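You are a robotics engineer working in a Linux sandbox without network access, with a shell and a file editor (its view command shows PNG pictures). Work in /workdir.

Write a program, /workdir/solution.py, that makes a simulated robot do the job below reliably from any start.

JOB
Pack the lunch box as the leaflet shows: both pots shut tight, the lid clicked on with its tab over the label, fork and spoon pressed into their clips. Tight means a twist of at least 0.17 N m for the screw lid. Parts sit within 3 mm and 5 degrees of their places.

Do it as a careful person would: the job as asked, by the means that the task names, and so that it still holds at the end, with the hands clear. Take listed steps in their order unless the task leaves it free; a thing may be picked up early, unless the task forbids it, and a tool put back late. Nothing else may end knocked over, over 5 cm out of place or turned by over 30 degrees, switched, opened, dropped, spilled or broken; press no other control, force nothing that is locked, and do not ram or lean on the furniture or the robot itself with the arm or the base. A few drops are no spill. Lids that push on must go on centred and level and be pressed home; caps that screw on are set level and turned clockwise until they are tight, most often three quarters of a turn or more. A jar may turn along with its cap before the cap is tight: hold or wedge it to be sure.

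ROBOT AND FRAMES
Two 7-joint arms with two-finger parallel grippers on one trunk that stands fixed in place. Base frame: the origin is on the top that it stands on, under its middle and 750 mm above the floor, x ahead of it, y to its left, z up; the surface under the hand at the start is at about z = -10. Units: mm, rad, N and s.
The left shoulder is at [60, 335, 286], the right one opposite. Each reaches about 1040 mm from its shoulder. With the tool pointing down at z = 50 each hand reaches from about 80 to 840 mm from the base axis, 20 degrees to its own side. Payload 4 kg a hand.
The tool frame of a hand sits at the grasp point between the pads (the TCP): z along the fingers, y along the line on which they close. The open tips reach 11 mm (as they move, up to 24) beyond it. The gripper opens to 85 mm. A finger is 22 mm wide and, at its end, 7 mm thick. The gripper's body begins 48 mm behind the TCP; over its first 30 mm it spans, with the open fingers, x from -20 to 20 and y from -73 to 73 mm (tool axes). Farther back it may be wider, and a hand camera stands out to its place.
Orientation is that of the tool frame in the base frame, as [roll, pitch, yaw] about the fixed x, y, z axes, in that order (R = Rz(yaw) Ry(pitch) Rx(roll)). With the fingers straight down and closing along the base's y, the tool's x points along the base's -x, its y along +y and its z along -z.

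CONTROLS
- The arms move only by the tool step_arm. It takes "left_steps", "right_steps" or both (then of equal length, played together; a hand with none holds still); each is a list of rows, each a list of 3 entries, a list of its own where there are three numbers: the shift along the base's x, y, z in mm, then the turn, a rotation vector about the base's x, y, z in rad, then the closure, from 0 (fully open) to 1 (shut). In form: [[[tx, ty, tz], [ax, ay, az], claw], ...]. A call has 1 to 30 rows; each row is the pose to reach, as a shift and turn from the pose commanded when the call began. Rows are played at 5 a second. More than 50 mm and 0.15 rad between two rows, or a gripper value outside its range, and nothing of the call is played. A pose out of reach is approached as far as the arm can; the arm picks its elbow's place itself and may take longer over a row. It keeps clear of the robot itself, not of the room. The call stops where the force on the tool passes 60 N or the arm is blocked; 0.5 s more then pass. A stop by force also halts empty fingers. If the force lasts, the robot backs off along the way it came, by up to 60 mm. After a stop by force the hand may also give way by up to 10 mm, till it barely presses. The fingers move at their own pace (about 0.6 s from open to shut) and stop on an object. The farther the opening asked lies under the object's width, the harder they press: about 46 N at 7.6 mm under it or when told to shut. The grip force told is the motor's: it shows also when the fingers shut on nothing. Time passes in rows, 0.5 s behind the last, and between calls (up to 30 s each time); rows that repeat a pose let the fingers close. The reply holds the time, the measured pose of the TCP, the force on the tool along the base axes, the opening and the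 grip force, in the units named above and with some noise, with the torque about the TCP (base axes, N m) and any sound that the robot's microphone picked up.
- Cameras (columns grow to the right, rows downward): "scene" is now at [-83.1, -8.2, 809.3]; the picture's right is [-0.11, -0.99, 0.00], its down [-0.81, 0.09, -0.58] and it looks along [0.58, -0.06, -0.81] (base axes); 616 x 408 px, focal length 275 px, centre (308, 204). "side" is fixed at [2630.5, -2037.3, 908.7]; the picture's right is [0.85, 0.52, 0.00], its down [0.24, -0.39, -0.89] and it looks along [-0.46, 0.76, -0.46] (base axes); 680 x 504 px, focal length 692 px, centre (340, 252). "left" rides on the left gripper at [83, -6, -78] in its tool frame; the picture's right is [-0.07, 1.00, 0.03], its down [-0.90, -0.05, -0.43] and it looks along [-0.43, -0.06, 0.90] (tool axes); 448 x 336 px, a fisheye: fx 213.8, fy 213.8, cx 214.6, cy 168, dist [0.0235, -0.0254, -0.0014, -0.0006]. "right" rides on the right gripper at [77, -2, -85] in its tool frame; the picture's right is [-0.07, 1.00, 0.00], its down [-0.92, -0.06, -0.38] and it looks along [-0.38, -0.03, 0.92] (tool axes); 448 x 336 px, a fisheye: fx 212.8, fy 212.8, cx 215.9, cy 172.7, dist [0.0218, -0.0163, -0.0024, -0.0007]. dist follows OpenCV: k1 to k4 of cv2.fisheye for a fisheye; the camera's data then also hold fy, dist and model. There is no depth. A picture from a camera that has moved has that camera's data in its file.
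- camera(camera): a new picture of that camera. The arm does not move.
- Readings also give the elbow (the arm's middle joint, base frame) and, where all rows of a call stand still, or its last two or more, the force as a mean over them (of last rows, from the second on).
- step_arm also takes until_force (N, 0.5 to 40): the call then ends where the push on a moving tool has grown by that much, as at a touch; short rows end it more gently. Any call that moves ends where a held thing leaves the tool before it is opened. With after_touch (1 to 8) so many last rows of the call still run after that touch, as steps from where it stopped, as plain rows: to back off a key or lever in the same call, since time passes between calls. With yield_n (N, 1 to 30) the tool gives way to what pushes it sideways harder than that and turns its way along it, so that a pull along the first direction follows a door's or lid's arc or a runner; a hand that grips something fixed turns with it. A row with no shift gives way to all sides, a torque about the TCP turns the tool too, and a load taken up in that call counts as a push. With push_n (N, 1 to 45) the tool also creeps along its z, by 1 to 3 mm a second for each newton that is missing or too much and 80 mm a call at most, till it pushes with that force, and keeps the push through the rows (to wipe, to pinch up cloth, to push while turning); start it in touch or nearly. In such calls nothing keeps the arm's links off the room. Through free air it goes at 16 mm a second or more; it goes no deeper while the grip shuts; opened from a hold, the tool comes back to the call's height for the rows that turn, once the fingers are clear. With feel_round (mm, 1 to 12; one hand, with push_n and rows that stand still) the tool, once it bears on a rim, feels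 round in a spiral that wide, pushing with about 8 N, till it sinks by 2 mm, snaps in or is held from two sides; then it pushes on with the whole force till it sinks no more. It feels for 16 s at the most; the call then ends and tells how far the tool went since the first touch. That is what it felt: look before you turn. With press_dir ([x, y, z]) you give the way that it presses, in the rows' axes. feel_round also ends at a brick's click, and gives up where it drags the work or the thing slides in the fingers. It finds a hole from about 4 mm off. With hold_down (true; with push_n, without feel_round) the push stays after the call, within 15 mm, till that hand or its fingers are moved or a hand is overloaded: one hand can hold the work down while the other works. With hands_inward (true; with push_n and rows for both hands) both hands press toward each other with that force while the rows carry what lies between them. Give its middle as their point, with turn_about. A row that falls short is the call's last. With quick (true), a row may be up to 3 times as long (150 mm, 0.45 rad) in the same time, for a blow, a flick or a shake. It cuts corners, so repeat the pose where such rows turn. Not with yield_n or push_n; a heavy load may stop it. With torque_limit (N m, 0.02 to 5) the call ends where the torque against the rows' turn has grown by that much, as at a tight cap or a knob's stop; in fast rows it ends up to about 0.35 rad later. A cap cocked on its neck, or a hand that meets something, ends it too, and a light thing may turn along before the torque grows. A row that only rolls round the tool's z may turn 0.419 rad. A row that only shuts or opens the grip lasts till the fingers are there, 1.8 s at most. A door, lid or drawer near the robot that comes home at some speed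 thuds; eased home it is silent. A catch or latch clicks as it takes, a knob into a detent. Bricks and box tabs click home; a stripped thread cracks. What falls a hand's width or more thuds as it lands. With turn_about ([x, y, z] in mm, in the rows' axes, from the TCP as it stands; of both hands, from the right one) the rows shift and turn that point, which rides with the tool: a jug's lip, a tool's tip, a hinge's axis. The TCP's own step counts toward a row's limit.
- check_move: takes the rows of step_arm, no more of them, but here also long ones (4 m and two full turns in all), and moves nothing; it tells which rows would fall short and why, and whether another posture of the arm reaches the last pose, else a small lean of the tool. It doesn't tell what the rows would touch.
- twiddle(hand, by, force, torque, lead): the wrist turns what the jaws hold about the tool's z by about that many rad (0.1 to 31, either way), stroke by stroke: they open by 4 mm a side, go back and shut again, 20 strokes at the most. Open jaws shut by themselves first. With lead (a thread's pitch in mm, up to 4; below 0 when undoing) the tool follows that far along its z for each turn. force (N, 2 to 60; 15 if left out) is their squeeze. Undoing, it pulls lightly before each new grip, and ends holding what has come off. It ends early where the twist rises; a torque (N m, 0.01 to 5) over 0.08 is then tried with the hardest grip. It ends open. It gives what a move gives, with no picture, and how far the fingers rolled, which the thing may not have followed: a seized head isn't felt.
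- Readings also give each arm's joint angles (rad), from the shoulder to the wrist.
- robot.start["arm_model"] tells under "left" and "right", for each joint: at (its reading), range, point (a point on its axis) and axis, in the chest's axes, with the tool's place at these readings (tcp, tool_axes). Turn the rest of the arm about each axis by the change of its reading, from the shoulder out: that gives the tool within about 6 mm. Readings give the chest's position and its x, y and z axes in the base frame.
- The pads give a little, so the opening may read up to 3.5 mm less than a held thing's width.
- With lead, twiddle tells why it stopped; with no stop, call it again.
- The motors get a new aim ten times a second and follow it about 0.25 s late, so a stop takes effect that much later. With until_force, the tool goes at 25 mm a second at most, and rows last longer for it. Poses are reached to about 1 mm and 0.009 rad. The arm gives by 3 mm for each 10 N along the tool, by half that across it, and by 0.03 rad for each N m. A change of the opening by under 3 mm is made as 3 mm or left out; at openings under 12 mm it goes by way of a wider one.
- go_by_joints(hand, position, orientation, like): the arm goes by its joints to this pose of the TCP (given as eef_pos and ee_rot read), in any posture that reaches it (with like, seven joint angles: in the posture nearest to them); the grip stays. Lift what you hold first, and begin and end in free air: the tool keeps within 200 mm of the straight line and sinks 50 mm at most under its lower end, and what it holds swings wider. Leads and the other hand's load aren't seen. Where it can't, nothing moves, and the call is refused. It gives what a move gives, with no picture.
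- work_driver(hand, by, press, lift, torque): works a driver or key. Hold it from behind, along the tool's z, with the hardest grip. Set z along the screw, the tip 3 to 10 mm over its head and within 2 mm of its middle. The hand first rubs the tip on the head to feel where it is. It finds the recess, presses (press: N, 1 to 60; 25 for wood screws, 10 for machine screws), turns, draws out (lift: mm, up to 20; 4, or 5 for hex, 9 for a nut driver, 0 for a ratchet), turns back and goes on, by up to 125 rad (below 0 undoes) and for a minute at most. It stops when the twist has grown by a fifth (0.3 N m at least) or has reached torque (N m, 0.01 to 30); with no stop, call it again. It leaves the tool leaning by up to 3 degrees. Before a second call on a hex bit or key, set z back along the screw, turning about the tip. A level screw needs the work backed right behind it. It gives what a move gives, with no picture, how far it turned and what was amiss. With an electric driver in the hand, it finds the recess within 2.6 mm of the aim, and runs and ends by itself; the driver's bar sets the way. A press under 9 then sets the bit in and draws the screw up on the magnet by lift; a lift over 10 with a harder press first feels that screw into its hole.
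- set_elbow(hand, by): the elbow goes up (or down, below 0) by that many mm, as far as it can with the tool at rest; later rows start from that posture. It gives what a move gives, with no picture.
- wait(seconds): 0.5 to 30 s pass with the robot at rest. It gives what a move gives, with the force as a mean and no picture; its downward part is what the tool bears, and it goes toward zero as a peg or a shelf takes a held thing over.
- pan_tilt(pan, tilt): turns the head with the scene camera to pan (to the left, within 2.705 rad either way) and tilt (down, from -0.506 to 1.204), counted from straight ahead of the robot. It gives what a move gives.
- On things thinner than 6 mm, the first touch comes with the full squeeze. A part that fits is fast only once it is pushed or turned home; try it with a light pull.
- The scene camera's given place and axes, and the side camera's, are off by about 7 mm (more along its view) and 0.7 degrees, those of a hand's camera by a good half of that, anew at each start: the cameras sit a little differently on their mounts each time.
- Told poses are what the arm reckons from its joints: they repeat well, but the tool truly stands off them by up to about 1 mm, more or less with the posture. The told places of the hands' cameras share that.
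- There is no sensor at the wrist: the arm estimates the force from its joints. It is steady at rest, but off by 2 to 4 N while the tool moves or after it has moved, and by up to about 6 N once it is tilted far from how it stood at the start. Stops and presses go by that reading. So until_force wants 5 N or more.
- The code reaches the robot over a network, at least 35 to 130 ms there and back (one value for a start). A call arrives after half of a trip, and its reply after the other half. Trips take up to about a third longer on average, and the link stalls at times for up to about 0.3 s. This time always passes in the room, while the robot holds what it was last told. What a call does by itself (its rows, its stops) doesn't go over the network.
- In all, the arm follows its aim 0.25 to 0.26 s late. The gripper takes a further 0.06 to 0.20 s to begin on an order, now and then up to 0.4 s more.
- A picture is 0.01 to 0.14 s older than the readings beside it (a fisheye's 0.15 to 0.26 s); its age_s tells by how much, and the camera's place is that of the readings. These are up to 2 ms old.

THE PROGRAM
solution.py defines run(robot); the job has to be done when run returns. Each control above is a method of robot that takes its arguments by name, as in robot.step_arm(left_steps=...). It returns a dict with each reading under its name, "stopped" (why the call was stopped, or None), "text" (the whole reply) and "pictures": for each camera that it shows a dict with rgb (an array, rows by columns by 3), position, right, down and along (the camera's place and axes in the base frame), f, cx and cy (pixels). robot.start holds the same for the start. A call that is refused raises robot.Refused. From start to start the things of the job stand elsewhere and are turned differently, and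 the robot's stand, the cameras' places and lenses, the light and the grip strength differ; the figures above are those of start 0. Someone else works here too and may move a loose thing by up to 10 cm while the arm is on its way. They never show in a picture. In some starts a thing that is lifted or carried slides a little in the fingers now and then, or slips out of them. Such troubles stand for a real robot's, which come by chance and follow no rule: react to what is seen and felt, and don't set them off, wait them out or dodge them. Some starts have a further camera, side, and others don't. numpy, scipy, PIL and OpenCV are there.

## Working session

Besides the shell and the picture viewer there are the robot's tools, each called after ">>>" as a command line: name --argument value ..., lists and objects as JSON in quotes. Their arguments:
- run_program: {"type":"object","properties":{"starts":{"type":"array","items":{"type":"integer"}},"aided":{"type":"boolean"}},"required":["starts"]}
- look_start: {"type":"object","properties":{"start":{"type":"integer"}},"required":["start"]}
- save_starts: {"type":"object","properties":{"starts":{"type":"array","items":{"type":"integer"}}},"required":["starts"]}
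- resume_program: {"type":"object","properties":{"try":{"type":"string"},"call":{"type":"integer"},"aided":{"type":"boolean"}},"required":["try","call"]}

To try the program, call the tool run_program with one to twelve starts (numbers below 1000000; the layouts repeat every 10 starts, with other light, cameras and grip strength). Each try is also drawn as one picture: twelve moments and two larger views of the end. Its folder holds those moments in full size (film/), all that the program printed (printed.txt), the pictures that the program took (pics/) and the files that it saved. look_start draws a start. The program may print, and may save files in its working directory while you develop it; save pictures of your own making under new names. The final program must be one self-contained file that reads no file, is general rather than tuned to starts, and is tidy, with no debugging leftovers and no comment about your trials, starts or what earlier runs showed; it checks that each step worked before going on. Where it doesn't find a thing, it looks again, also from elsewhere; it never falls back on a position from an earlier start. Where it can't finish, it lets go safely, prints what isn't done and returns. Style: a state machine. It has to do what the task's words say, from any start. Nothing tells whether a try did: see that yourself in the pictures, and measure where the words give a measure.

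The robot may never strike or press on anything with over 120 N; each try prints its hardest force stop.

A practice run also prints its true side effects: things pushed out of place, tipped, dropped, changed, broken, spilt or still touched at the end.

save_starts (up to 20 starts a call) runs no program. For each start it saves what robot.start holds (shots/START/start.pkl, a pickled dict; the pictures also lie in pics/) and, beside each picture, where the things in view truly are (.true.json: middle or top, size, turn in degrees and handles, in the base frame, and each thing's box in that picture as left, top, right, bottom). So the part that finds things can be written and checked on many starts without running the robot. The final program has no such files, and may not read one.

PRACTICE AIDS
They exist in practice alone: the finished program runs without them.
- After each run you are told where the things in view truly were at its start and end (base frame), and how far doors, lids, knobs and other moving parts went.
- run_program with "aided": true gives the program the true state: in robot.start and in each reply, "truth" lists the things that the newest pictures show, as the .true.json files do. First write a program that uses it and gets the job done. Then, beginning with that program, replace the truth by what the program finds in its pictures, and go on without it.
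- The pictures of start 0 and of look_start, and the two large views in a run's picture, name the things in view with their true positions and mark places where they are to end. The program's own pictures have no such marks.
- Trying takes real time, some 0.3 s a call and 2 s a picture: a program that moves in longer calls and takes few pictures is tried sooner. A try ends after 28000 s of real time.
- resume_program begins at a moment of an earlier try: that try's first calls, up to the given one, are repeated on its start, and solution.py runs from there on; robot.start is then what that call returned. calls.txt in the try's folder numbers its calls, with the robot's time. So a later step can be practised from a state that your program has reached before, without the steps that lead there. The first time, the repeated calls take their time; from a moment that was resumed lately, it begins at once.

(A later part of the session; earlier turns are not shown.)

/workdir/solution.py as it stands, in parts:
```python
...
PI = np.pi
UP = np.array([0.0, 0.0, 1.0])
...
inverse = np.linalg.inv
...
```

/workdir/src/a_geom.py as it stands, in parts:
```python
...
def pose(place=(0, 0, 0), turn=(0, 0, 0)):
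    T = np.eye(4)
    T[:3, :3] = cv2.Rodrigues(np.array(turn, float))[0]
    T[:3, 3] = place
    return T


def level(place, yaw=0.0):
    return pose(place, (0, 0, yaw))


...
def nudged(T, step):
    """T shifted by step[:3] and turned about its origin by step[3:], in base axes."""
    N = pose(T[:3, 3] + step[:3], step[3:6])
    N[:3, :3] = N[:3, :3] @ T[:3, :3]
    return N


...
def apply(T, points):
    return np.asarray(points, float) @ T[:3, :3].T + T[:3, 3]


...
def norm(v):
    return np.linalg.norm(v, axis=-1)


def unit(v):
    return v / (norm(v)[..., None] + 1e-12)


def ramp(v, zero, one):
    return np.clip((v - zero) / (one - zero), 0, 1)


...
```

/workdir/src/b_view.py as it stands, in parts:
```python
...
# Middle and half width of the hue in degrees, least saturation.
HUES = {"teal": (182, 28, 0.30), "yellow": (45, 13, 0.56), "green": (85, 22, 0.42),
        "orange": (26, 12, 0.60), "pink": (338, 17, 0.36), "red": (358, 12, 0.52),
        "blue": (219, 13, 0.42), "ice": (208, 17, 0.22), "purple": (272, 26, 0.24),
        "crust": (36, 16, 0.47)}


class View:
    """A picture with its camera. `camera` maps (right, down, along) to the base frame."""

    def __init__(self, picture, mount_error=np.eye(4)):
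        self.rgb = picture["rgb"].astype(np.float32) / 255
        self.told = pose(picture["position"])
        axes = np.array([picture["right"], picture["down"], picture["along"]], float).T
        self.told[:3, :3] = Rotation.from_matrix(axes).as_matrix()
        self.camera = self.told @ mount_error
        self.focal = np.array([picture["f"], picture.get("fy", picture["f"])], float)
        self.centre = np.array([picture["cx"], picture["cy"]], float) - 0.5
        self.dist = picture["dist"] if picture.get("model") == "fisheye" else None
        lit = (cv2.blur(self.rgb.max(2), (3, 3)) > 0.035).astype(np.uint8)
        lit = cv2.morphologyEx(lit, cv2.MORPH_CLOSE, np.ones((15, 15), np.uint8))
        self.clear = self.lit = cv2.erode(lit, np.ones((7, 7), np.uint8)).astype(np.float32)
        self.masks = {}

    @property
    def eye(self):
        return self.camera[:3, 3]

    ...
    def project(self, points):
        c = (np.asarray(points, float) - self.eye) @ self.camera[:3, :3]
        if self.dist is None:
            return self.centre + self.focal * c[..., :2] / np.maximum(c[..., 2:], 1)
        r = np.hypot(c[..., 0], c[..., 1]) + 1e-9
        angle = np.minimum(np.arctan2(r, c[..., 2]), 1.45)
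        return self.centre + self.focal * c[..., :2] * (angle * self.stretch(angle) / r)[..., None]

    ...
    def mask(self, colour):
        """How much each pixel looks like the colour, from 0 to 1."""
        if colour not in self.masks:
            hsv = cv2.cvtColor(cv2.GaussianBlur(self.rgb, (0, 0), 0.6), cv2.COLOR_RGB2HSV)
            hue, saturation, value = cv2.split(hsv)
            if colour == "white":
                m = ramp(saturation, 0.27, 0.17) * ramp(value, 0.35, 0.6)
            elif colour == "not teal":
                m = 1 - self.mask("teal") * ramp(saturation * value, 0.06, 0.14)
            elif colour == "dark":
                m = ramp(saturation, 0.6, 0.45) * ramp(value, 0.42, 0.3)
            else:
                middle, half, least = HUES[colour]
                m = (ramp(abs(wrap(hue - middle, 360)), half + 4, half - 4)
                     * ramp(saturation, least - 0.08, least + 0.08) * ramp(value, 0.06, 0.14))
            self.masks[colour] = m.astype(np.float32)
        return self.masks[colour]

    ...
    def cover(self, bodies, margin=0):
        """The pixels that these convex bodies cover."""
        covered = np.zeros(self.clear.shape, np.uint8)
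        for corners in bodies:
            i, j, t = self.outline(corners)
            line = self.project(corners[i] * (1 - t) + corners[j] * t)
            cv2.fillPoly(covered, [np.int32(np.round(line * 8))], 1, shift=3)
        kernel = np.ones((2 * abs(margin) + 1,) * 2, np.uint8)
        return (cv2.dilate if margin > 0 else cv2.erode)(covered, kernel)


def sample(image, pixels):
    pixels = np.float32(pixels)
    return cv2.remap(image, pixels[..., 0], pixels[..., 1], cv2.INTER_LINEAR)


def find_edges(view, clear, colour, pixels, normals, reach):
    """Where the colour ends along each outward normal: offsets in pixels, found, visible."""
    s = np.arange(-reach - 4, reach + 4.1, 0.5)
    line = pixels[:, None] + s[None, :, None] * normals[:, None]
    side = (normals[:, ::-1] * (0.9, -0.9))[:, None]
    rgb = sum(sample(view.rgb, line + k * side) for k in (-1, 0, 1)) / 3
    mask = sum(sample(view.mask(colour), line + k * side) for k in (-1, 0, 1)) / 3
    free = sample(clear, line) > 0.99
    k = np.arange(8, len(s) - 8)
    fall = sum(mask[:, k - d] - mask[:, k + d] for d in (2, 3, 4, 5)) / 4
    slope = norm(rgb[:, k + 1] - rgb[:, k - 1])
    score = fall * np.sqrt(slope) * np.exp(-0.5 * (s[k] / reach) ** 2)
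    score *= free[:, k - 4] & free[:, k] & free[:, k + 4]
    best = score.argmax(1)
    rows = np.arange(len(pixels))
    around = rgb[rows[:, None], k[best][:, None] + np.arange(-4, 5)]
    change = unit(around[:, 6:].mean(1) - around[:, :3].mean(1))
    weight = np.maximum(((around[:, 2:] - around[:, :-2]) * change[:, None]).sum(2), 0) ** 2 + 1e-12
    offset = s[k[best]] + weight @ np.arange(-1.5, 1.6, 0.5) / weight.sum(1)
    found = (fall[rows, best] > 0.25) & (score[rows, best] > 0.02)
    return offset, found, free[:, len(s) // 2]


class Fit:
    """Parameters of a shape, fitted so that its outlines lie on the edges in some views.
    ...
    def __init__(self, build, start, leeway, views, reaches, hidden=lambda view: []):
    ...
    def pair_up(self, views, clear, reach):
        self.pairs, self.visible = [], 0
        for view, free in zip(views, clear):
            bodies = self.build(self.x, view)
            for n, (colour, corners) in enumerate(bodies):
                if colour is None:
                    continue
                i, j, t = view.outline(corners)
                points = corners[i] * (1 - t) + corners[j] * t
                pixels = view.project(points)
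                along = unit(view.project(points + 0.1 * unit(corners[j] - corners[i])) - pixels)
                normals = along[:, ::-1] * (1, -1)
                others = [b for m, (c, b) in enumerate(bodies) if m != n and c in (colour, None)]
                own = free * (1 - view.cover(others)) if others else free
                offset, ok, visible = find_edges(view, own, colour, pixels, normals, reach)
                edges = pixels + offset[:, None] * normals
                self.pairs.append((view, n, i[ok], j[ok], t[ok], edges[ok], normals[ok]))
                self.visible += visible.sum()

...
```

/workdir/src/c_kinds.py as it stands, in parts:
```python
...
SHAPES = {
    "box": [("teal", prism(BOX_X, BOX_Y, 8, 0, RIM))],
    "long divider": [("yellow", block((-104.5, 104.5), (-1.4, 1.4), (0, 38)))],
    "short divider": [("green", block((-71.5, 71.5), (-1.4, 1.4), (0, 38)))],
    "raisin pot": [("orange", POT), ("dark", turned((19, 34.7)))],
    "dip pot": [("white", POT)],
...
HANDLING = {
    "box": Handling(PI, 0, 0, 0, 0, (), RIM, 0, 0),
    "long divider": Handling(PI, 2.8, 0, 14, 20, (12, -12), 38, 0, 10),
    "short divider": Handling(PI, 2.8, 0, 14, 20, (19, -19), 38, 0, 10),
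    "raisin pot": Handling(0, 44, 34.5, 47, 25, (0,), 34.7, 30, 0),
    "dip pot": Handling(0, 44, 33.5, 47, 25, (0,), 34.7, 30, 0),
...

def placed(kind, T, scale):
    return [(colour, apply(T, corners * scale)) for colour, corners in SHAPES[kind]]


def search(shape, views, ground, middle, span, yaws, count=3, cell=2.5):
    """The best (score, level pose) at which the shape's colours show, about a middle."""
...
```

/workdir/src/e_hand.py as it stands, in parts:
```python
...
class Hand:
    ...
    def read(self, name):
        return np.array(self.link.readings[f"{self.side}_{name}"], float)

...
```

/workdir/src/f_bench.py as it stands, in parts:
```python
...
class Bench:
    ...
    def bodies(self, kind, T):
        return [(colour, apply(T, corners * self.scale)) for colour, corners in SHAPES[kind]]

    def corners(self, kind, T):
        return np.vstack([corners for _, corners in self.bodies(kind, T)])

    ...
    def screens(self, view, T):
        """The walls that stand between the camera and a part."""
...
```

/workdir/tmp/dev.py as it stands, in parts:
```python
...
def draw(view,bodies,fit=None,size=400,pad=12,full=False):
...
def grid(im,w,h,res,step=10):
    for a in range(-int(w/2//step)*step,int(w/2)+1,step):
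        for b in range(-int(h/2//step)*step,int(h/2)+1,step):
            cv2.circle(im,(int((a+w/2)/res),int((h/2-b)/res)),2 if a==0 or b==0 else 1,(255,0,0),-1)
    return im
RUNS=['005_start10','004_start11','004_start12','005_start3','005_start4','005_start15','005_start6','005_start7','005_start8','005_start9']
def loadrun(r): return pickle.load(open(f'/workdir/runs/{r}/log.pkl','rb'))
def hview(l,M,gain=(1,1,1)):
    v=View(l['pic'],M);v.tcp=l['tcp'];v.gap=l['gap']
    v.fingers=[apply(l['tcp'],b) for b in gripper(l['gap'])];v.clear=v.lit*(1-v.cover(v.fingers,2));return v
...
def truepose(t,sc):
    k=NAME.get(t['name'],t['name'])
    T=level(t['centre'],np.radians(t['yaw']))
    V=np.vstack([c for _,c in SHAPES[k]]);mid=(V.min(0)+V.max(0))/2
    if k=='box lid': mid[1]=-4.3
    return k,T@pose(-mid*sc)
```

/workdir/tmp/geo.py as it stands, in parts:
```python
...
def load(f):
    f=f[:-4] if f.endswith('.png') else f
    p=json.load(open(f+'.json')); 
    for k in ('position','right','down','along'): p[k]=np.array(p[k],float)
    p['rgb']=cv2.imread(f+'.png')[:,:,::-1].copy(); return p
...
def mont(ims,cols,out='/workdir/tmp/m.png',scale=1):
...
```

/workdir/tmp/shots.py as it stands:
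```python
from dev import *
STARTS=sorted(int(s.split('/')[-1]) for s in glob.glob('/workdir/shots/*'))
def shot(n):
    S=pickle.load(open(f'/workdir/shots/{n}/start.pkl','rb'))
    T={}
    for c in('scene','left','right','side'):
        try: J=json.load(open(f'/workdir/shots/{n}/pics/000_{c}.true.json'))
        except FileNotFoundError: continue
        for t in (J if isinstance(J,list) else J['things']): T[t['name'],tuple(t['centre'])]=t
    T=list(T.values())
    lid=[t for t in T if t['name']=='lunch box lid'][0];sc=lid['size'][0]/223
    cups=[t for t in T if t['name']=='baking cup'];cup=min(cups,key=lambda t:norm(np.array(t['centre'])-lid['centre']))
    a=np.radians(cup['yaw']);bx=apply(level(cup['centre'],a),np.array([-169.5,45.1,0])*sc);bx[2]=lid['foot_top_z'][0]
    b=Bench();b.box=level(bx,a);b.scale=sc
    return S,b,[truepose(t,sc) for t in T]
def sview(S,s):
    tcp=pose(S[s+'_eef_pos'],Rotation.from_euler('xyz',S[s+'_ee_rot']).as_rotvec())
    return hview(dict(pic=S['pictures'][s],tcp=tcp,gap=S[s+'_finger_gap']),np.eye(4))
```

```bash
cd /workdir && python3 - <<'E'
import re
p='src/b_view.py';s=open(p).read()
s=s.replace('''HUES = {"teal": (182, 28, 0.30), "yellow": (45, 13, 0.56), "green": (85, 22, 0.42),
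        "orange": (26, 12, 0.60), "pink": (338, 17, 0.36), "red": (358, 12, 0.52),
        "blue": (219, 13, 0.42), "ice": (208, 17, 0.22), "purple": (272, 26, 0.24),
        "crust": (36, 16, 0.47)}
''','''HUES = {"teal": (180, 27, 0.28), "yellow": (49, 18, 0.52), "green": (88, 25, 0.40),
        "orange": (26, 15, 0.56), "pink": (336, 30, 0.30), "red": (359, 21, 0.45),
        "blue": (218, 22, 0.34), "ice": (208, 22, 0.22), "purple": (276, 28, 0.22),
        "crust": (40, 17, 0.45)}
''')
s=s.replace('''    def __init__(self, picture, mount_error=np.eye(4)):
        self.rgb = picture["rgb"].astype(np.float32) / 255
''','''    def __init__(self, picture, mount_error=np.eye(4), balance=1.0):
        self.picture = picture
        self.rgb = np.float32(picture["rgb"] / 255 * balance)
''')
s=s.replace('''        self.masks = {}

    @property''','''        self.hsv = cv2.split(cv2.cvtColor(cv2.GaussianBlur(self.rgb, (0, 0), 0.6), cv2.COLOR_RGB2HSV))
        hue, saturation, value = self.hsv
        self.shades = (np.intp(hue / 10) * (saturation > 0.15) * 6 + np.intp(saturation * 5.9)) * 7 + np.intp(
            np.minimum(value, 1) * 6)
        self.masks = {}

    @property''')
s=s.replace('''            hsv = cv2.cvtColor(cv2.GaussianBlur(self.rgb, (0, 0), 0.6), cv2.COLOR_RGB2HSV)
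            hue, saturation, value = cv2.split(hsv)
            if colour == "white":
                m = ramp(saturation, 0.27, 0.17) * ramp(value, 0.35, 0.6)
''','''            hue, saturation, value = self.hsv
            if colour == "white":
                m = ramp(np.log(value + 0.01) - 3 * saturation, -2, -0.3)
''')
s=s.replace('''m = ramp(saturation, 0.6, 0.45) * ramp(value, 0.42, 0.3)''','''m = ramp(saturation, 0.55, 0.4) * ramp(value, 0.55, 0.25)''')
s=s.replace('''        return (cv2.dilate if margin > 0 else cv2.erode)(covered, kernel)
''','''        return (cv2.dilate if margin > 0 else cv2.erode)(covered, kernel)

    def likeness(self, colour, corners, clear):
        """How much each pixel looks like a body: by its usual colour, and by the shades that lie
        inside its outline rather than around it. Also gives how much of the inside has the colour."""
        inside, rim, wide = (self.cover([corners], margin) * clear > 0.5 for margin in (-2, 2, 14))
        own, other = (np.bincount(self.shades[area], minlength=37 * 42) / (area.sum() + 20)
                      for area in (inside, wide & ~rim))
        learnt = np.float32(own / (own + other + 0.002))[self.shades]
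        return self.mask(colour) + learnt, self.mask(colour)[inside]
''')
s=s.replace("def find_edges(view, clear, colour, pixels, normals, reach):\n    \"\"\"Where the colour ends","def find_edges(view, clear, likeness, pixels, normals, reach):\n    \"\"\"Where the likeness ends")
s=s.replace("sample(view.mask(colour), line + k * side)","sample(likeness, line + k * side)")
s=s.replace("found = (fall[rows, best] > 0.25) & (score[rows, best] > 0.02)","found = (fall[rows, best] > 0.25) & (slope[rows, best] > 0.02) & (score[rows, best] > 0)")
s=s.replace('''                offset, ok, visible = find_edges(view, own, colour, pixels, normals, reach)
''','''                likeness, tints = view.likeness(colour, corners, own)
                self.tints.extend(tints)
                offset, ok, visible = find_edges(view, own, likeness, pixels, normals, reach)
''')
s=s.replace("self.pairs, self.visible = [], 0","self.pairs, self.tints, self.visible = [], [], 0")
open(p,'w').write(s)
p='tmp/dev.py';s=open(p).read()
s=s.replace('''def hview(l,M,gain=(1,1,1)):
    v=View(l['pic'],M);''','''def grey(V):
    g=np.mean([v.rgb[v.cover(v.fingers,-6)*v.lit>.5].mean(0) for v in V],0);return g.mean()/g
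def hview(l,M,gain=1.0):
    v=View(l['pic'],M,gain);''')
open(p,'w').write(s)
E
cd tmp && cat > t11.py <<'E'
from dev import *
import collections
CAL=pickle.load(open('cal2.pkl','rb'));R=collections.defaultdict(list)
t0=time.time()
def refine(b,kind,T,V):
    turn = 0.08 if HANDLING[kind].period else 0
    fit = Fit(lambda x, view: b.bodies(kind, T @ pose(x[:3], x[3:])), np.zeros(6),(5,5,0,0,0,turn),V,(8,4,2,2),lambda view:b.screens(view,T))
    return T @ pose(fit.x[:3], fit.x[3:]), fit.support, np.mean(fit.tints+[.5])
for r in RUNS:
  D=loadrun(r);b=Bench();b.box=D['box'];b.scale=D['scale']
  V=[]
  for s in('left',):
    LL=[l for l in D['log'] if l['side']==s];g=grey([hview(LL[k],CAL[r,s]) for k in range(4)]);V+=[hview(LL[k],CAL[r,s],g) for k in (0,1,2,3)]
  TT=[truepose(t,b.scale) for t in D['truth']]
  for kind in list(SHAPES)[3:11]:
    C=[(s,)+refine(b,kind,T,V) for s,T in search(b.bodies(kind,np.eye(4)),V,b.ground,b.box[:3,3],480,np.arange(0,PI,.2) if kind=='ice pack' else [0],7)]
    def who(T):
        k,P=min(TT,key=lambda kp:norm((kp[1]-T)[:2,3]));return k if norm((P-T)[:2,3])<22 else 'none'
    good=[max([(s,m,t,n) for n,(s,T,m,t) in enumerate(C) if norm((P-T)[:2,3])<5]+[(0,0,0,9)]) for k,P in TT if k==kind]
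    bad=max([(m*s**.25,s,m,t,who(T)) for s,T,m,t in C if who(T)!=kind and s>0.05]+[(0,0,0,0,'')])
    g=min(good,key=lambda g:g[1])
    R[kind].append('%d:%2d,%2d,%2d/%2d,%2d,%2d%-4s'%(g[3],99*g[0],99*g[1],99*g[2],99*bad[1],99*bad[2],99*bad[3],bad[4][:3]))
for k in R: print(f'{k:12s}',' '.join(R[k][:5]));print(f'{"":12s}',' '.join(R[k][5:]))
print((time.time()-t0)/10)
E
python3 t11.py
```

```text
raisin pot   1:26,74,60/36,58,67cle  9: 0, 0, 0/26,56,49cle  9: 0, 0, 0/31,68,61cle  1:35,73,56/36,59,64cle  2:24,70,48/27,55,62cle 
             1:22,76,52/31,45,60cle  1:24,69,39/25,59,44cle  0:29,66,59/20,47,55cle  1:32,52,54/36,69,63cle  1:31,70,49/38,73,62cle 
dip pot      0:63,92,81/41,39,85non  2:34,68,82/33,33,97non  0:41,74,67/25,36,33box  0:47,90,86/24,36,38box  0:35,70,64/22,34,53non 
             0:68,96,88/28,28,61non  0:45,82,93/28,29,59non  0:47,92,72/25,40,37box  0:37,72,71/21,30,30box  0:45,83,93/30,24,76non 
screw lid    0:95,93,98/76,69,83bak  0:82,79,93/19,47,25non  0:87,97,97/86,50,95bak  0:92,78,97/12,53,13bak  0:94,90,98/36,54,40rai 
             0:94,89,98/88,60,98bak  0:86,89,97/69,60,78bak  0:94,97,98/66,59,74bak  0:94,90,98/50,66,66cle  0:90,92,98/35,50,40cle 
snap lid     0:89,85,98/52,37,95ice  0:86,76,98/54,30,82ice  0:86,79,98/53,39,91ice  0:93,80,98/22,40,68ice  0:92,88,98/50,30,86ice 
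             0:90,79,98/54,29,86ice  0:89,85,98/50,46,85ice  0:90,87,98/25,42,79ice  0:87,88,98/51,39,85ice  0:89,87,98/14,54,30non 
baking cup   1:89,96,98/ 8,42,25non  1:89,69,98/72,36,92scr  0:90,68,98/70,40,93scr  0:88,88,98/73,31,92scr  1:92,81,98/75,34,95scr 
             1:90,92,98/63,31,86scr  1:83,65,98/68,33,91scr  0:86,87,98/63,27,87scr  1:94,70,98/69,32,93scr  1:87,85,98/78,34,96scr 
quiche       1:78,88,89/57,60,96cle  9: 0, 0, 0/60,70,73cle  0:68,84,92/42,40,98non  2:45,79,66/60,47,83cle  1:86,88,97/55,73,71cle 
             2:56,75,75/68,48,85cle  4:24,89,38/25,75,39rai  9: 0, 0, 0/40,66,53rai  1:57,76,74/31,43,41for  0:60,86,77/40,80,54rai 
clementine   0:89,92,98/26,45,52rai  0:58,86,78/ 8,44,27rai  0:70,90,89/21,45,40non  0:72,84,89/22,40,48rai  0:89,98,98/11,47,29rai 
             0:81,99,93/16,47,39rai  0:47,91,70/ 9,35,32rai  0:62,90,84/19,37,44rai  0:66,81,89/16,40,36non  0:63,89,85/17,46,41rai 
ice pack     0:92,99,98/56,51,92non  0:88,88,96/61,24,77sna  0:91,94,98/63,22,77sna  0:83,95,92/37,34,85non  0:93,95,96/65,21,81sna 
             0:91,99,97/37,42,62non  0:88,95,97/62,27,78sna  0:87,95,96/27,32,72non  0:85,90,97/13,36,28non  0:89,96,96/61,21,80sna 
2.3698566436767576
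```

```bash
cd /workdir/tmp && cat > t16.py <<'E'
from dev import *
CAL=pickle.load(open('cal2.pkl','rb'));ims=[]
for r,kind in [(1,'raisin pot'),(2,'raisin pot'),(8,'raisin pot'),(1,'quiche'),(7,'quiche'),(1,'dip pot'),(6,'baking cup')]:
  r=RUNS[r];D=loadrun(r);b=Bench();b.box=D['box'];b.scale=D['scale'];s='left'
  LL=[l for l in D['log'] if l['side']==s];g=grey([hview(LL[k],CAL[r,s]) for k in range(4)]);V=[hview(LL[k],CAL[r,s],g) for k in (0,1,2,3)]
  for k,T in [truepose(t,b.scale) for t in D['truth']]:
    if k!=kind: continue
    fit = Fit(lambda x, view: b.bodies(kind, nudged(T,x)), np.zeros(6),(5,5,0,0,0,0),V,(8,4,2,2))
    print(r,kind,fit.x[:2],fit.support,apply(inverse(b.box),T[:3,3]))
    ims+=[draw(v,b.bodies(kind,nudged(T,fit.x)),fit,size=170) for v in V]
mont(ims,8)
E
python3 t16.py
```

```text
004_start11 raisin pot [-1.63 -1.62] 0.6061946902654868 [267.36 114.76   0.42]
004_start12 raisin pot [-1.04 -0.72] 0.7406015037593985 [177.07 129.5    0.42]
005_start8 raisin pot [-1.96 -2.34] 0.5423728813559322 [360.13  34.58   0.18]
004_start11 quiche [-1.83 -0.72] 0.7622377622377622 [323.79  20.61   0.23]
004_start11 quiche [-1.9  -0.89] 0.752 [332.49 -38.87   0.23]
005_start7 quiche [0.35 0.9 ] 0.9133333333333333 [ 265.89 -134.64    0.95]
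005_start7 quiche [ 0.42 -0.05] 0.7669902912621359 [354.88 109.4    0.95]
004_start11 dip pot [-0.98 -1.2 ] 0.6470588235294118 [328.61  98.69   0.42]
005_start6 baking cup [-0.43  0.05] 0.7396449704142012 [168.74 -44.9    0.55]
005_start6 baking cup [ 0.08 -0.8 ] 0.7018633540372671 [252.34 -45.29   0.55]
```

View /workdir/tmp/m.png

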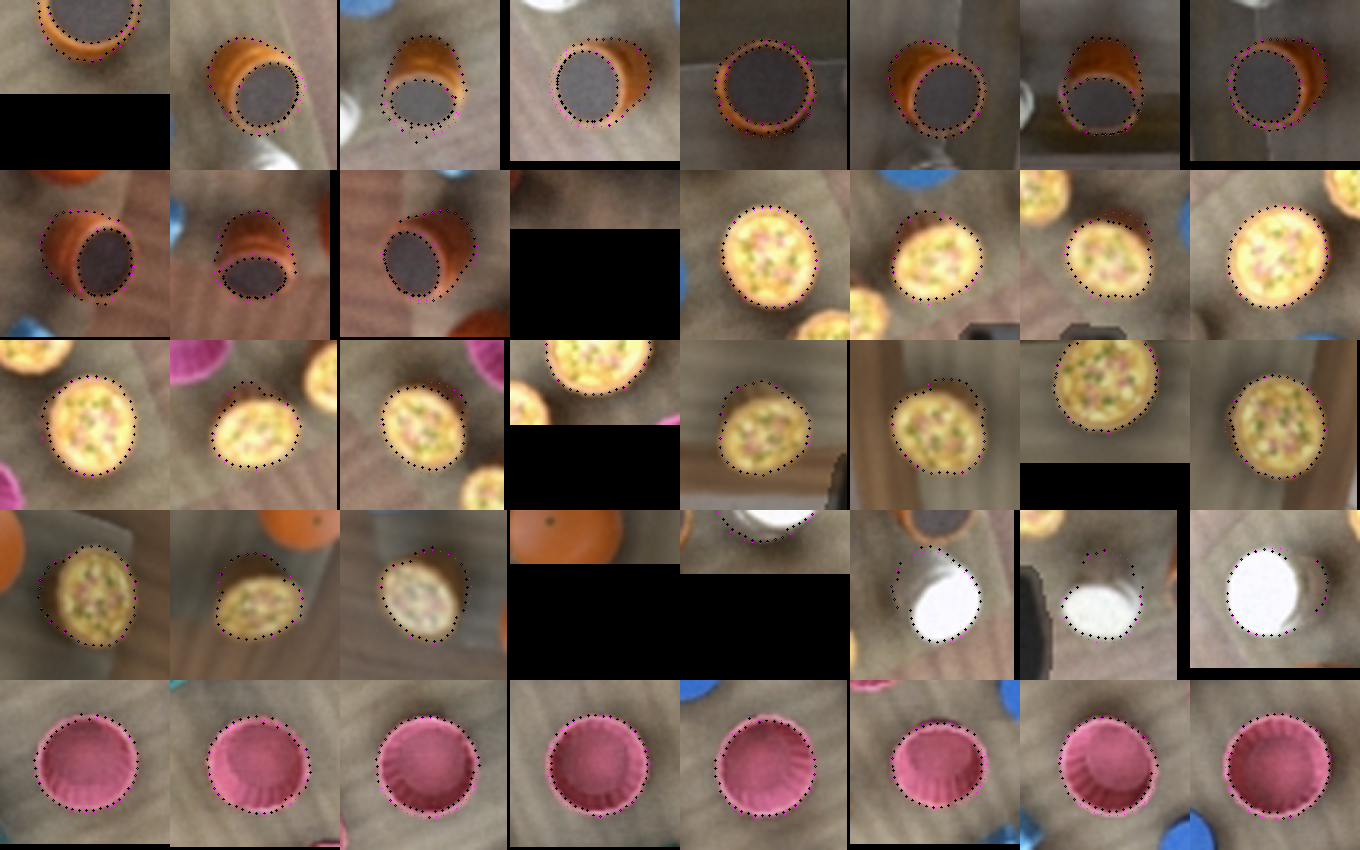

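```bash
cd /workdir/tmp && cat > t17.py <<'E'
from shots import *
import collections
CAL=pickle.load(open('cal2.pkl','rb'));R=collections.defaultdict(list)
def cases(shots=True):
  for r in RUNS:
    D=loadrun(r);b=Bench();b.box=D['box'];b.scale=D['scale'];s='left'
    LL=[l for l in D['log'] if l['side']==s];g=grey([hview(LL[k],CAL[r,s]) for k in range(4)])
    yield r,b,[truepose(t,b.scale) for t in D['truth']],[hview(LL[k],CAL[r,s],g) for k in (0,1,2,3)]
  for n in STARTS if shots else ():
    S,b,TT=shot(n);v=sview(S,'left');w=hview(dict(pic=v.picture,tcp=v.tcp,gap=v.gap),np.eye(4),grey([v]))
    yield n,b,TT,[w]
if __name__=='__main__':
 for r,b,TT,V in cases():
  for kind in ('raisin pot','dip pot','quiche','clementine'):
    C=search(b.bodies(kind,np.eye(4)),V,b.ground,apply(b.box,(200,0,0)),220,[0],7)
    for k,P in TT:
        if k!=kind or not any(sample(v.clear,v.project(b.corners(k,P))[None]).min()>.9 for v in V): continue
        d=[norm((P-T)[:2,3]) for s,T in C];n=int(np.argmin(d));R[kind].append((r,n,d[n],C[n][0]))
 for k in R:
    print(k,len(R[k]),'d',np.percentile([x[2] for x in R[k]],[50,90]),'score',np.percentile([x[3] for x in R[k]],[0,10,50]),' '.join('%s:%d,%.0f,%.2f'%x for x in R[k] if x[1]>3 or x[2]>(5 if isinstance(x[0],str) else 14)))
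E
python3 t17.py
```

```text
raisin pot 72 d [ 5.09 71.01] score [0.16 0.21 0.27] 004_start11:4,5,0.17 004_start12:4,100,0.19 005_start8:1,5,0.33 4:0,63,0.29 10:0,58,0.33 14:5,112,0.20 15:0,107,0.35 18:0,71,0.27 102:5,6,0.19 104:0,70,0.36 108:6,43,0.16 115:0,102,0.37 118:0,67,0.32 119:0,76,0.34 124:0,64,0.45 134:0,69,0.33 135:4,5,0.20 139:0,77,0.34 147:6,10,0.17 149:0,71,0.33 155:5,81,0.21 158:0,69,0.30
dip pot 69 d [4.94 8.8 ] score [0.35 0.44 0.56] 004_start11:0,7,0.35 005_start4:0,10,0.36 005_start6:0,6,0.46 005_start8:0,8,0.38
quiche 157 d [4.53 9.3 ] score [0.06 0.4  0.72] 004_start11:6,1,0.20 004_start11:5,3,0.22 004_start12:0,5,0.69 005_start7:5,6,0.32 005_start7:6,5,0.28 1:4,3,0.16 11:4,3,0.33 111:6,36,0.06 127:5,34,0.39 138:1,233,0.41 148:2,22,0.43
clementine 73 d [3.6 7. ] score [0.31 0.58 0.76] 
```

```bash
cd /workdir && python3 - <<'E'
p='src/c_kinds.py';s=open(p).read()
s=s[:s.index('def placed(')]+'''def grain(image):
    """The edges of an image as two channels that hold their strength and doubled direction."""
    slope = cv2.Sobel(image, cv2.CV_32F, 1, 0) + 1j * cv2.Sobel(image, cv2.CV_32F, 0, 1)
    doubled = np.atleast_3d(slope ** 2).sum(2)
    return np.dstack([doubled.real, doubled.imag])


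def top_view(views, colour, grid, heights):
    """Three channels over a level grid: where the colour shows at two heights, and the edges at
    the upper one. Steep views count most."""
    total, seen = 0, 0.01
    for view in views:
        low, high = (view.project(grid + z * UP) for z in heights)
        weight = sample(view.clear, low) * sample(view.clear, high) * unit(view.eye - grid)[..., 2] ** 4
        mask = np.minimum(sample(view.mask(colour), low), sample(view.mask(colour), high))
        edges = grain(np.log(sample(view.rgb, high) + 0.1))
        total = total + weight[..., None] * np.dstack([mask, edges / (norm(edges)[..., None] + 1)])
        seen = seen + weight[..., None]
    return np.float32(total / seen)


def search(shape, views, frame, spans, yaws, count, cell=2.5):
    """The best (score, pose) at which the shape may stand, within the spans along a level frame."""
    radius = max(norm(corners[:, :2]).max() for _, corners in shape)
    half, middle = int((radius + 12) / cell), np.intp(np.array(spans) / cell)
    xs, ys = np.meshgrid(*(np.arange(-n - half, n + half + 1) * cell for n in middle))
    scores = np.zeros((len(yaws), *(2 * middle[::-1] + 1)), np.float32)
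    for colour in dict(shape):
        bodies = [corners for c, corners in shape if c == colour]
        z = np.vstack(bodies)[:, 2]
        layer = top_view(views, colour, apply(frame, np.dstack([xs, ys, 0 * xs])),
                         z.min() + np.ptp(z) * np.array([0.3, 0.92]))
        for score, yaw in zip(scores, yaws):
            inside = np.zeros((2 * half + 1,) * 2, np.uint8)
            for corners in bodies:
                flat = apply(level((0, 0, 0), yaw), corners)[:, :2] / cell + half
                cv2.fillConvexPoly(inside, cv2.convexHull(np.int32(np.round(flat * 8))), 1, shift=3)
            away = cv2.distanceTransform(1 - inside, cv2.DIST_L2, 3) * cell
            ring, edges = (away > 3) & (away < 11), grain(np.float32(inside))
            pattern = np.dstack([inside / inside.sum() - ring / ring.sum(), edges / norm(edges).sum()])
            score += cv2.matchTemplate(layer, np.float32(pattern), cv2.TM_CCORR) / (2 * len(dict(shape)))
    best, found = scores.max(0), []
    for _ in range(count):
        row, column = np.unravel_index(best.argmax(), best.shape)
        place = np.r_[((column, row) - middle) * cell, 0]
        found.append((float(best[row, column]), frame @ level(place, yaws[scores[:, row, column].argmax()])))
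        cv2.circle(best, (int(column), int(row)), int(min(1.5 * radius, 40) / cell), -1, -1)
    return found
'''
open(p,'w').write(s)
p='src/b_view.py';s=open(p).read()
s=s.replace('''                middle, half, least = HUES[colour]
''','''                middle, half, least = HUES[colour]
                glare = ramp(value, 0.8, 0.95)
                half, least = half + 6 * glare, least * (1 - 0.4 * glare)
''')
open(p,'w').write(s)
E
cd tmp && sed -i 's/V,b.ground,apply(b.box,(200,0,0)),220,\[0\],7)/V,b.box@pose((200,0,0)),(260,260),[0],7)/' t17.py && time python3 t17.py
```

```text
raisin pot 72 d [4.68 8.56] score [0.23 0.29 0.36] 004_start11:4,5,0.24 005_start8:1,6,0.34 102:4,8,0.23 124:4,9,0.26 142:4,2,0.29
dip pot 69 d [3.97 8.3 ] score [0.42 0.48 0.61] 
quiche 157 d [3.71 7.49] score [0.34 0.57 0.69] 
clementine 73 d [4.63 8.64] score [0.47 0.56 0.71] 005_start3:0,9,0.62 005_start15:0,5,0.74 005_start7:0,6,0.56 005_start8:0,6,0.55 005_start9:0,7,0.56
real	0m12.955s
user	0m12.606s
sys	0m0.400s
```

```bash
cd /workdir && cat exp/e4.py; echo ------; cat exp/e6.py
```

```text
def both(h):
    h.look();T=LOG[-1]['truth'];print('     ',[(t['name'][:4],t['centre'],t['yaw']) for t in T if t['name'] in('raisin pot','long divider','screw lid')])
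def main(robot):
    link,L,R=resume0(robot);sc=1;h=R;z=h.box[2,3];h.asked=26;c=h.tcp[:3,3].copy()
    def fix(): return np.r_[.7*(c-h.tcp[:3,3])[:2]+.25*h.read('ft_force')[:2],0,0,0,0]
    for k in range(10):
        show(h,h.rows([fix()+np.r_[0,0,0,0,0,-.08*(i+1)] for i in range(3)],push_n=44),'turn')
        if k%3==0:both(h)
    show(h,down(h,-35,4),'up');G=hand_pose(c,h.bearing(c)+2.3);h.go(raised(G,25),raised(G,4));h.settle(raised(G,4))
    for k in range(4):show(h,h.rows([np.r_[0,0,0,0,0,-.08*(i+1)] for i in range(3)]),'free')
    for p in (15,30,45):
        for k in range(4):show(h,h.rows([fix()+np.r_[0,0,0,0,0,-.08*(i+1)] for i in range(3)],push_n=p),'turn')
        both(h)
    show(h,h.rows(Z*3,push_n=15),'15');d=h.box[:3,1]
    for k in range(5):show(h,h.rows([np.r_[d*(i+1)*.7,0,0,0] for i in range(3)],push_n=15),'slide')
    both(h);down(h,-20,4);h.go(raised(h.tcp,40),gap=85);park(R);h=L;rebox(h);truth(h,'raisin pot')
    kind='snap lid';P=level((422,49,z),0.6)
    H=hold_at(0,3,48);I=pick(h,kind,P,H,48,0,sc,10)
    G=diag(h,cell(h,-1,1,34.7),inverse(H));over(h,G,FLOOR+34.7);truth(h,kind);truth(h,'dip pot')
    h.go(raised(G,2),pace=8);h.settle(raised(G,2));show(h,down(h,15,1,until_force=6),'down');truth(h,kind);c=h.tcp[:3,3].copy()
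    for p in (10,18,26,34,42):
        r=h.rows([fix()]*4,push_n=p);show(h,r,'press')
        if 'click' in r['text']: print({k:v for k,v in r.items() if not k.startswith(('left','right','text'))});break
    show(h,h.rows([fix()]*3,push_n=2),'unload');h.set_gap(54);h.go(raised(h.tcp,50),pace=12);truth(h,kind)
    for kind,xy,yaw,i,j,tips,w,ask,lift in (('baking cup',(518,42),0,0,1,14,53,49,0),('baking cup',(511,125),.6,0,-1,14,53,46,0),('quiche',(581,109),PI/2,0,1,20.5,47,44,1.5),('quiche',(368,102),PI/2+.5,0,-1,20.5,47,41,1.5),('clementine',(483,206),PI/2,1,1,20,50,46,0)):
        if i or (kind=='baking cup' and j==1):h.asked=85;rebox(h)
        H=hold_at(0,tips,w);pick(h,kind,level((*xy,z),yaw),H,w,ask,sc,12)
        G=diag(h,cell(h,i,j,lift),inverse(H));over(h,G,FLOOR);truth(h,kind)
        h.go(raised(G,4),pace=8);show(h,link.call('wait',seconds=.5),'low');show(h,down(h,4.5,1,until_force=6),'down')
        h.asked=w+4;show(h,h.rows(Z),'open');h.go(raised(G,50),pace=12);truth(h,kind)
    kind='ice pack';H=hold_at(0,17,50.6);pick(h,kind,level((349,205,z),np.radians(78)),H,50.6,46,sc,12)
    G=facing(h,cell(h,1,-1)@H);over(h,G,FLOOR);truth(h,kind)
    h.go(raised(G,30),pace=8)
    for k in range(8):
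        r=down(h,3,1);show(h,r,'down')
        if h.read('ft_force')[2]>5: down(h,-4,1);break
    h.asked=55;show(h,h.rows(Z),'open');h.go(raised(G,50),pace=12);truth(h,kind);h.asked=85;rebox(h)
    park(L);h=R;rebox(h)
    kind='box lid';H=hold_at(0,14,13);P=level((460,-374,z),np.radians(-86))@pose((0,4.3,0))
    pick(h,kind,P,H,13,0,sc,16);G=h.box@pose((0,0,RIM))@H;over(h,G,RIM);truth(h,kind)
    h.go(raised(G,2),pace=8);h.settle(raised(G,2));show(h,down(h,15,1,until_force=6),'down');truth(h,kind);c=h.tcp[:3,3].copy()
    for p in (10,18,26,34,42,45):
        r=h.rows([fix()]*4,push_n=p);show(h,r,'press')
    show(h,h.rows([fix()]*3,push_n=2),'unload');h.set_gap(30);h.go(raised(h.tcp,50),pace=12);truth(h,kind)
    print('calls',link.n)
------

def line(h,step,n,**o): return h.rows([step*(k+1)/n for k in range(n)],**o)
def press(h,f,zero,load):
    for k in range(4):
        miss=f-(h.read('ft_force')-zero)[2]
        if abs(miss)<1.5: break
        st=h.give()*miss*(.8 if miss>10 else 1);T0=h.tcp;W0=np.r_[h.read('ft_force'),h.read('wrist_torque')]
        r=line(h,st,int(abs(st[2])/2.5)+1);load+=st
        DATA.append(dict(J=h.jacobian(),cmd=st,moved=difference(T0,h.tcp),W=np.r_[h.read('ft_force'),h.read('wrist_torque')]-W0,W0=W0,stopped=r['stopped']))
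        if r['stopped'] or 'heard' in r['text']: show(h,r,'press')
def main(robot):
    link=Link(robot);L=Hand(link,'left');R=Hand(link,'right')
    T=robot.start['truth']
    lid=[t for t in T if t['name']=='lunch box lid'][0];cup=[t for t in T if t['name']=='baking cup'][0]
    sc=lid['size'][0]/223;a=np.radians(cup['yaw']);print('scale',sc)
    bx=apply(level(cup['centre'],a),np.array([-169.5,45.1,0])*sc);z=bx[2]=lid['foot_top_z'][0]
    L.box=R.box=B=level(bx,a);h=L
    def now(kind,cam='scene'):
        c=[t for t in robot.camera(camera=cam)['truth'] if NAME.get(t['name'],t['name'])==kind]
        return min(c,key=lambda t:norm(h.tcp[:3,3]-t['centre']))
    def grab(t,tips,w,ask):
        c=np.r_[t['centre'][:2],z];others=[np.array(o['centre'][:2]) for o in T if o is not t and o['size'][0]<60]+[apply(B,[85,y,0])[:2] for y in range(-60,61,20)]+[apply(B,[x,185,0])[:2] for x in range(100,400,20)]
        yaw=max(np.arange(-1.5,1.6,.15)+h.bearing(c),key=lambda y:min(norm(c[:2]+s*40*np.array([-np.sin(y),np.cos(y)])-o) for s in(1,-1) for o in others))
        G=level(c,yaw)@hold_at(0,tips*sc,w*sc);h.go(at_height(h.tcp,max(h.tcp[2,3],110)),at_height(G,110),gap=w*sc+12)
        G[:2,3]=now(NAME.get(t['name'],t['name']),h.side)['centre'][:2];h.go(raised(G,30),G,pace=20);h.settle(G);h.set_gap(ask);return G
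    first=lambda n:[t for t in T if t['name']==n][0]
    park(R);link.call('set_elbow',hand='left',by=150)

    f=robot.start['pictures']['left']['f'];mode=0 if abs(f-213.8)<1e-6 else 1 if abs(f-195.0)<1e-6 else 2
    if mode!=1:
        def trial(name,G,g0,g1,g2,back=30):
            h.go(raised(G,30),gap=g0);h.go(G,pace=12);h.settle(G);h.set_gap(g1);f=float(h.read('finger_force'));out=[]
            st=lambda:out.append((lambda t:(*(np.array(t['centre'])-c-(.7,.7,11)).round().astype(int).tolist(),t['tilt']))(now('baking cup','left')))
            st();r=down(h,-30,4);h.rows([np.r_[0,0,0,0,0,.14*k] for k in (1,2,3,2,1,0,0,0,0,0)]);st();g=h.gap
            if out[-1][2]>8: down(h,back,4)
            h.set_gap(g2);down(h,-35,5);st();print(name,g,f,out,bool(r['stopped']));return c+(*out[-1][:2],0)
        c=np.r_[cup['centre'][:2],z]-(.7,.7,0);h.go(hand_pose(c+(0,0,110),a-PI/2))
        if mode==0:
            for tips,g in ((1,42),(1,41),(1,40),(1,39),(3,41),(3,40),(3,39),(3,37),(7,39),(7,35),(12,30),(1,35)): c=trial(('out',tips,g),level(c,a-PI/2)@hold_at(0,tips,g),62,g,50)
        else:
            for tips,roll,r,back in ((14,0,22.5,30),(14,0,22.5,30),(8,0,20,30),(4,0,19,30),(4,0,19,30),(14,.15,23,30),(14,.3,23.5,30),(14,.3,23.5,30)):
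                c=trial(('wall',tips,roll),level(c,a-PI/2)@hand_pose((0,-r,tips),0)@pose(turn=(roll,0,0))@pose((0,0,-tip_reach(2))),16,0,14,back)
        down(h,-80,20)
    if mode==1:
        grab(first('raisin pot'),25.5,41,35);c=apply(B,[-70,-36,FLOOR*sc]);G=level(c,a-PI/2-PI/4)@hold_at(0,25.5*sc,41)
        h.go(raised(h.tcp,65),raised(G,62),raised(G,8),pace=25);h.go(G,pace=3);h.set_gap(47);h.go(raised(G,60));c[:2]=np.array(now('raisin pot','left')['centre'][:2])-(.7,.5)
        grab(first('screw lid'),4,48,0)
        if h.gap<40: h.set_gap(60);down(h,-80,20);grab(now('screw lid','left'),4,48,0)
        G=level(c,a-PI/2-PI/4)@hold_at(0,(34.7+4)*sc,48)
        h.go(raised(h.tcp,65),raised(G,28),raised(G,3),pace=25);h.settle(raised(G,3));down(h,12,1,until_force=6);h.set_gap(53);h.go(raised(G,60));park(L);h=R
        h.go(at_height(hand_pose(c,h.bearing(c)+2.3),110),gap=60);t=now('screw lid','right');c=np.r_[np.array(t['centre'][:2])-(.3,1.1),t['foot_top_z'][1]+tip_reach(28)]
        def rel():
            T=robot.camera(camera='right')['truth'];p,q=[[t for t in T if t['name']==n][0] for n in('raisin pot','screw lid')];return (q['yaw']-p['yaw'])%360,p['yaw'],q['centre']
        for k in range(2):
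            G=hand_pose(c,h.bearing(c)+2.5);h.go(raised(G,12),raised(G,2),gap=28);h.settle(raised(G,2));h.rows(Z*3,push_n=12)
            line(h,np.r_[0,0,-2.7,0,0,-4.2],16,push_n=12);print('spun',rel());down(h,-15,4);c[2]-=2
        t=now('screw lid','right');c=np.r_[np.array(t['centre'][:2])-(.3,1.1),z+FLOOR]
        G=level(c,a+PI+PI/4)@hold_at(0,30.5,48)
        h.go(raised(G,30),gap=53);h.settle(raised(G,25));h.go(G,pace=5);h.set_gap(0);show(h,link.call('wait',seconds=.5),'grip');h.go(raised(G,95),pace=15);print(rel(),h.read('joint angles'))
        H=level(c+(0,0,95+8),a)@pose(turn=(0,-PI/2,0))@pose((0,0,-8))
        L.go(hand_pose(apply(H,(60,0,-130)),a+PI),gap=70)
        d=difference(L.tcp,H@pose((0,0,-80)));show(L,line(L,d,14),'swing');line(L,difference(L.tcp,H),8);L.settle(H);print(L.read('joint angles'),L.read('elbow'));L.look()
        zero=[]
        for k in (1,-1)*3: line(h,np.r_[0,0,0,0,0,.15*k],2);zero.append(h.read('wrist_torque')[2])
        L.asked=0;show(L,L.rows(Z),'hold');show(h,link.call('wait',seconds=.5));print('zero',np.array(zero));out=[]
        for k in range(16):
            r=line(h,np.r_[0,0,-.06,0,0,-.1],2);out.append((float(h.read('wrist_torque')[2]),float(L.read('wrist_torque')[2]),*rel()[:2]))
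            if 'heard' in r['text'] or r['stopped'] or 'reach' in r['text']: show(h,r)
        print(out);L.look();L.set_gap(70);line(L,difference(L.tcp,H@pose((60,0,-150))),8);h.go(raised(G,30));h.go(G,pace=5);h.set_gap(53);h.go(raised(G,100));print(rel())
```

```bash
cd /workdir && cut -c1-190 runs/012_start0/printed.txt | tail -60
```

```text
scale 1.0
('out', 1, 42) 42.5 0.1 [(0, 0, 0, 0), (0, 0, 24, 3), (0, 0, 0, 0)] False
('out', 1, 41) 41.1 0.3 [(0, -1, 0, 0), (-1, -1, 27, 1), (-1, -1, 0, 0)] False
('out', 1, 40) 40.5 1.2 [(0, -1, 1, 1), (0, -1, 31, 1), (0, -2, 0, 0)] False
('out', 1, 39) 39.2 3.3 [(0, 0, 1, 0), (0, 0, 29, 0), (-1, 0, 0, 0)] False
('out', 3, 41) 40.7 0.1 [(0, -1, 1, 0), (0, -1, 29, 0), (0, -1, 0, 0)] False
('out', 3, 40) 40.0 0.2 [(0, -1, 1, 0), (0, -2, 30, 0), (0, -1, 0, 0)] False
('out', 3, 39) 39.2 3.0 [(0, 0, 1, 0), (0, 0, 29, 1), (0, 0, 0, 0)] False
('out', 3, 37) 36.7 4.5 [(1, -1, 1, 0), (0, 0, 27, 0), (0, 0, 0, 0)] False
('out', 7, 39) 38.7 0.2 [(0, 0, 1, 2), (-1, 0, 32, 2), (0, 1, 0, 0)] False
('out', 7, 35) 34.8 1.5 [(-1, -1, 1, 0), (0, -1, 30, 0), (-1, -1, 0, 0)] False
('out', 12, 30) 30.4 0.3 [(0, -1, 1, 0), (2, -1, 20, 3), (-1, -3, 0, 0)] False
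('out', 1, 35) 35.2 0.0 [(0, 0, 0, 2), (1, 0, 30, 12), (-1, -6, 0, 0)] False
```

```bash
cd /workdir/tmp && cat > t18.py <<'E'
from dev import *
CAL=pickle.load(open('cal2.pkl','rb'));ims=[]
r=RUNS[3];D=loadrun(r);b=Bench();b.box=D['box'];b.scale=D['scale']
for l in D['log']:
    if l['tag']=='leaf': ims.append(cv2.resize(l['pic']['rgb'],None,fx=1.9,fy=1.9,interpolation=cv2.INTER_CUBIC)[:500])
mont(ims,2)
ims=[]
for r in RUNS:
  D=loadrun(r);b=Bench();b.box=D['box'];b.scale=D['scale']
  l=[l for l in D['log'] if l['tag']=='ice pack'][0];v=hview(l,CAL[r,l['side']])
  T=[truepose(t,b.scale)[1] for t in D['truth'] if t['name']=='ice pack'][0]
  T,s=b.refine('ice pack',T,[v]);ims.append(grid(flat(v,T@pose((0,0,24.4*b.scale)),60*b.scale,60*b.scale,.3*b.scale),60,60,.3))
mont(ims,5,'/workdir/tmp/m2.png')
E
python3 t18.py
```

```text
(no output)
```

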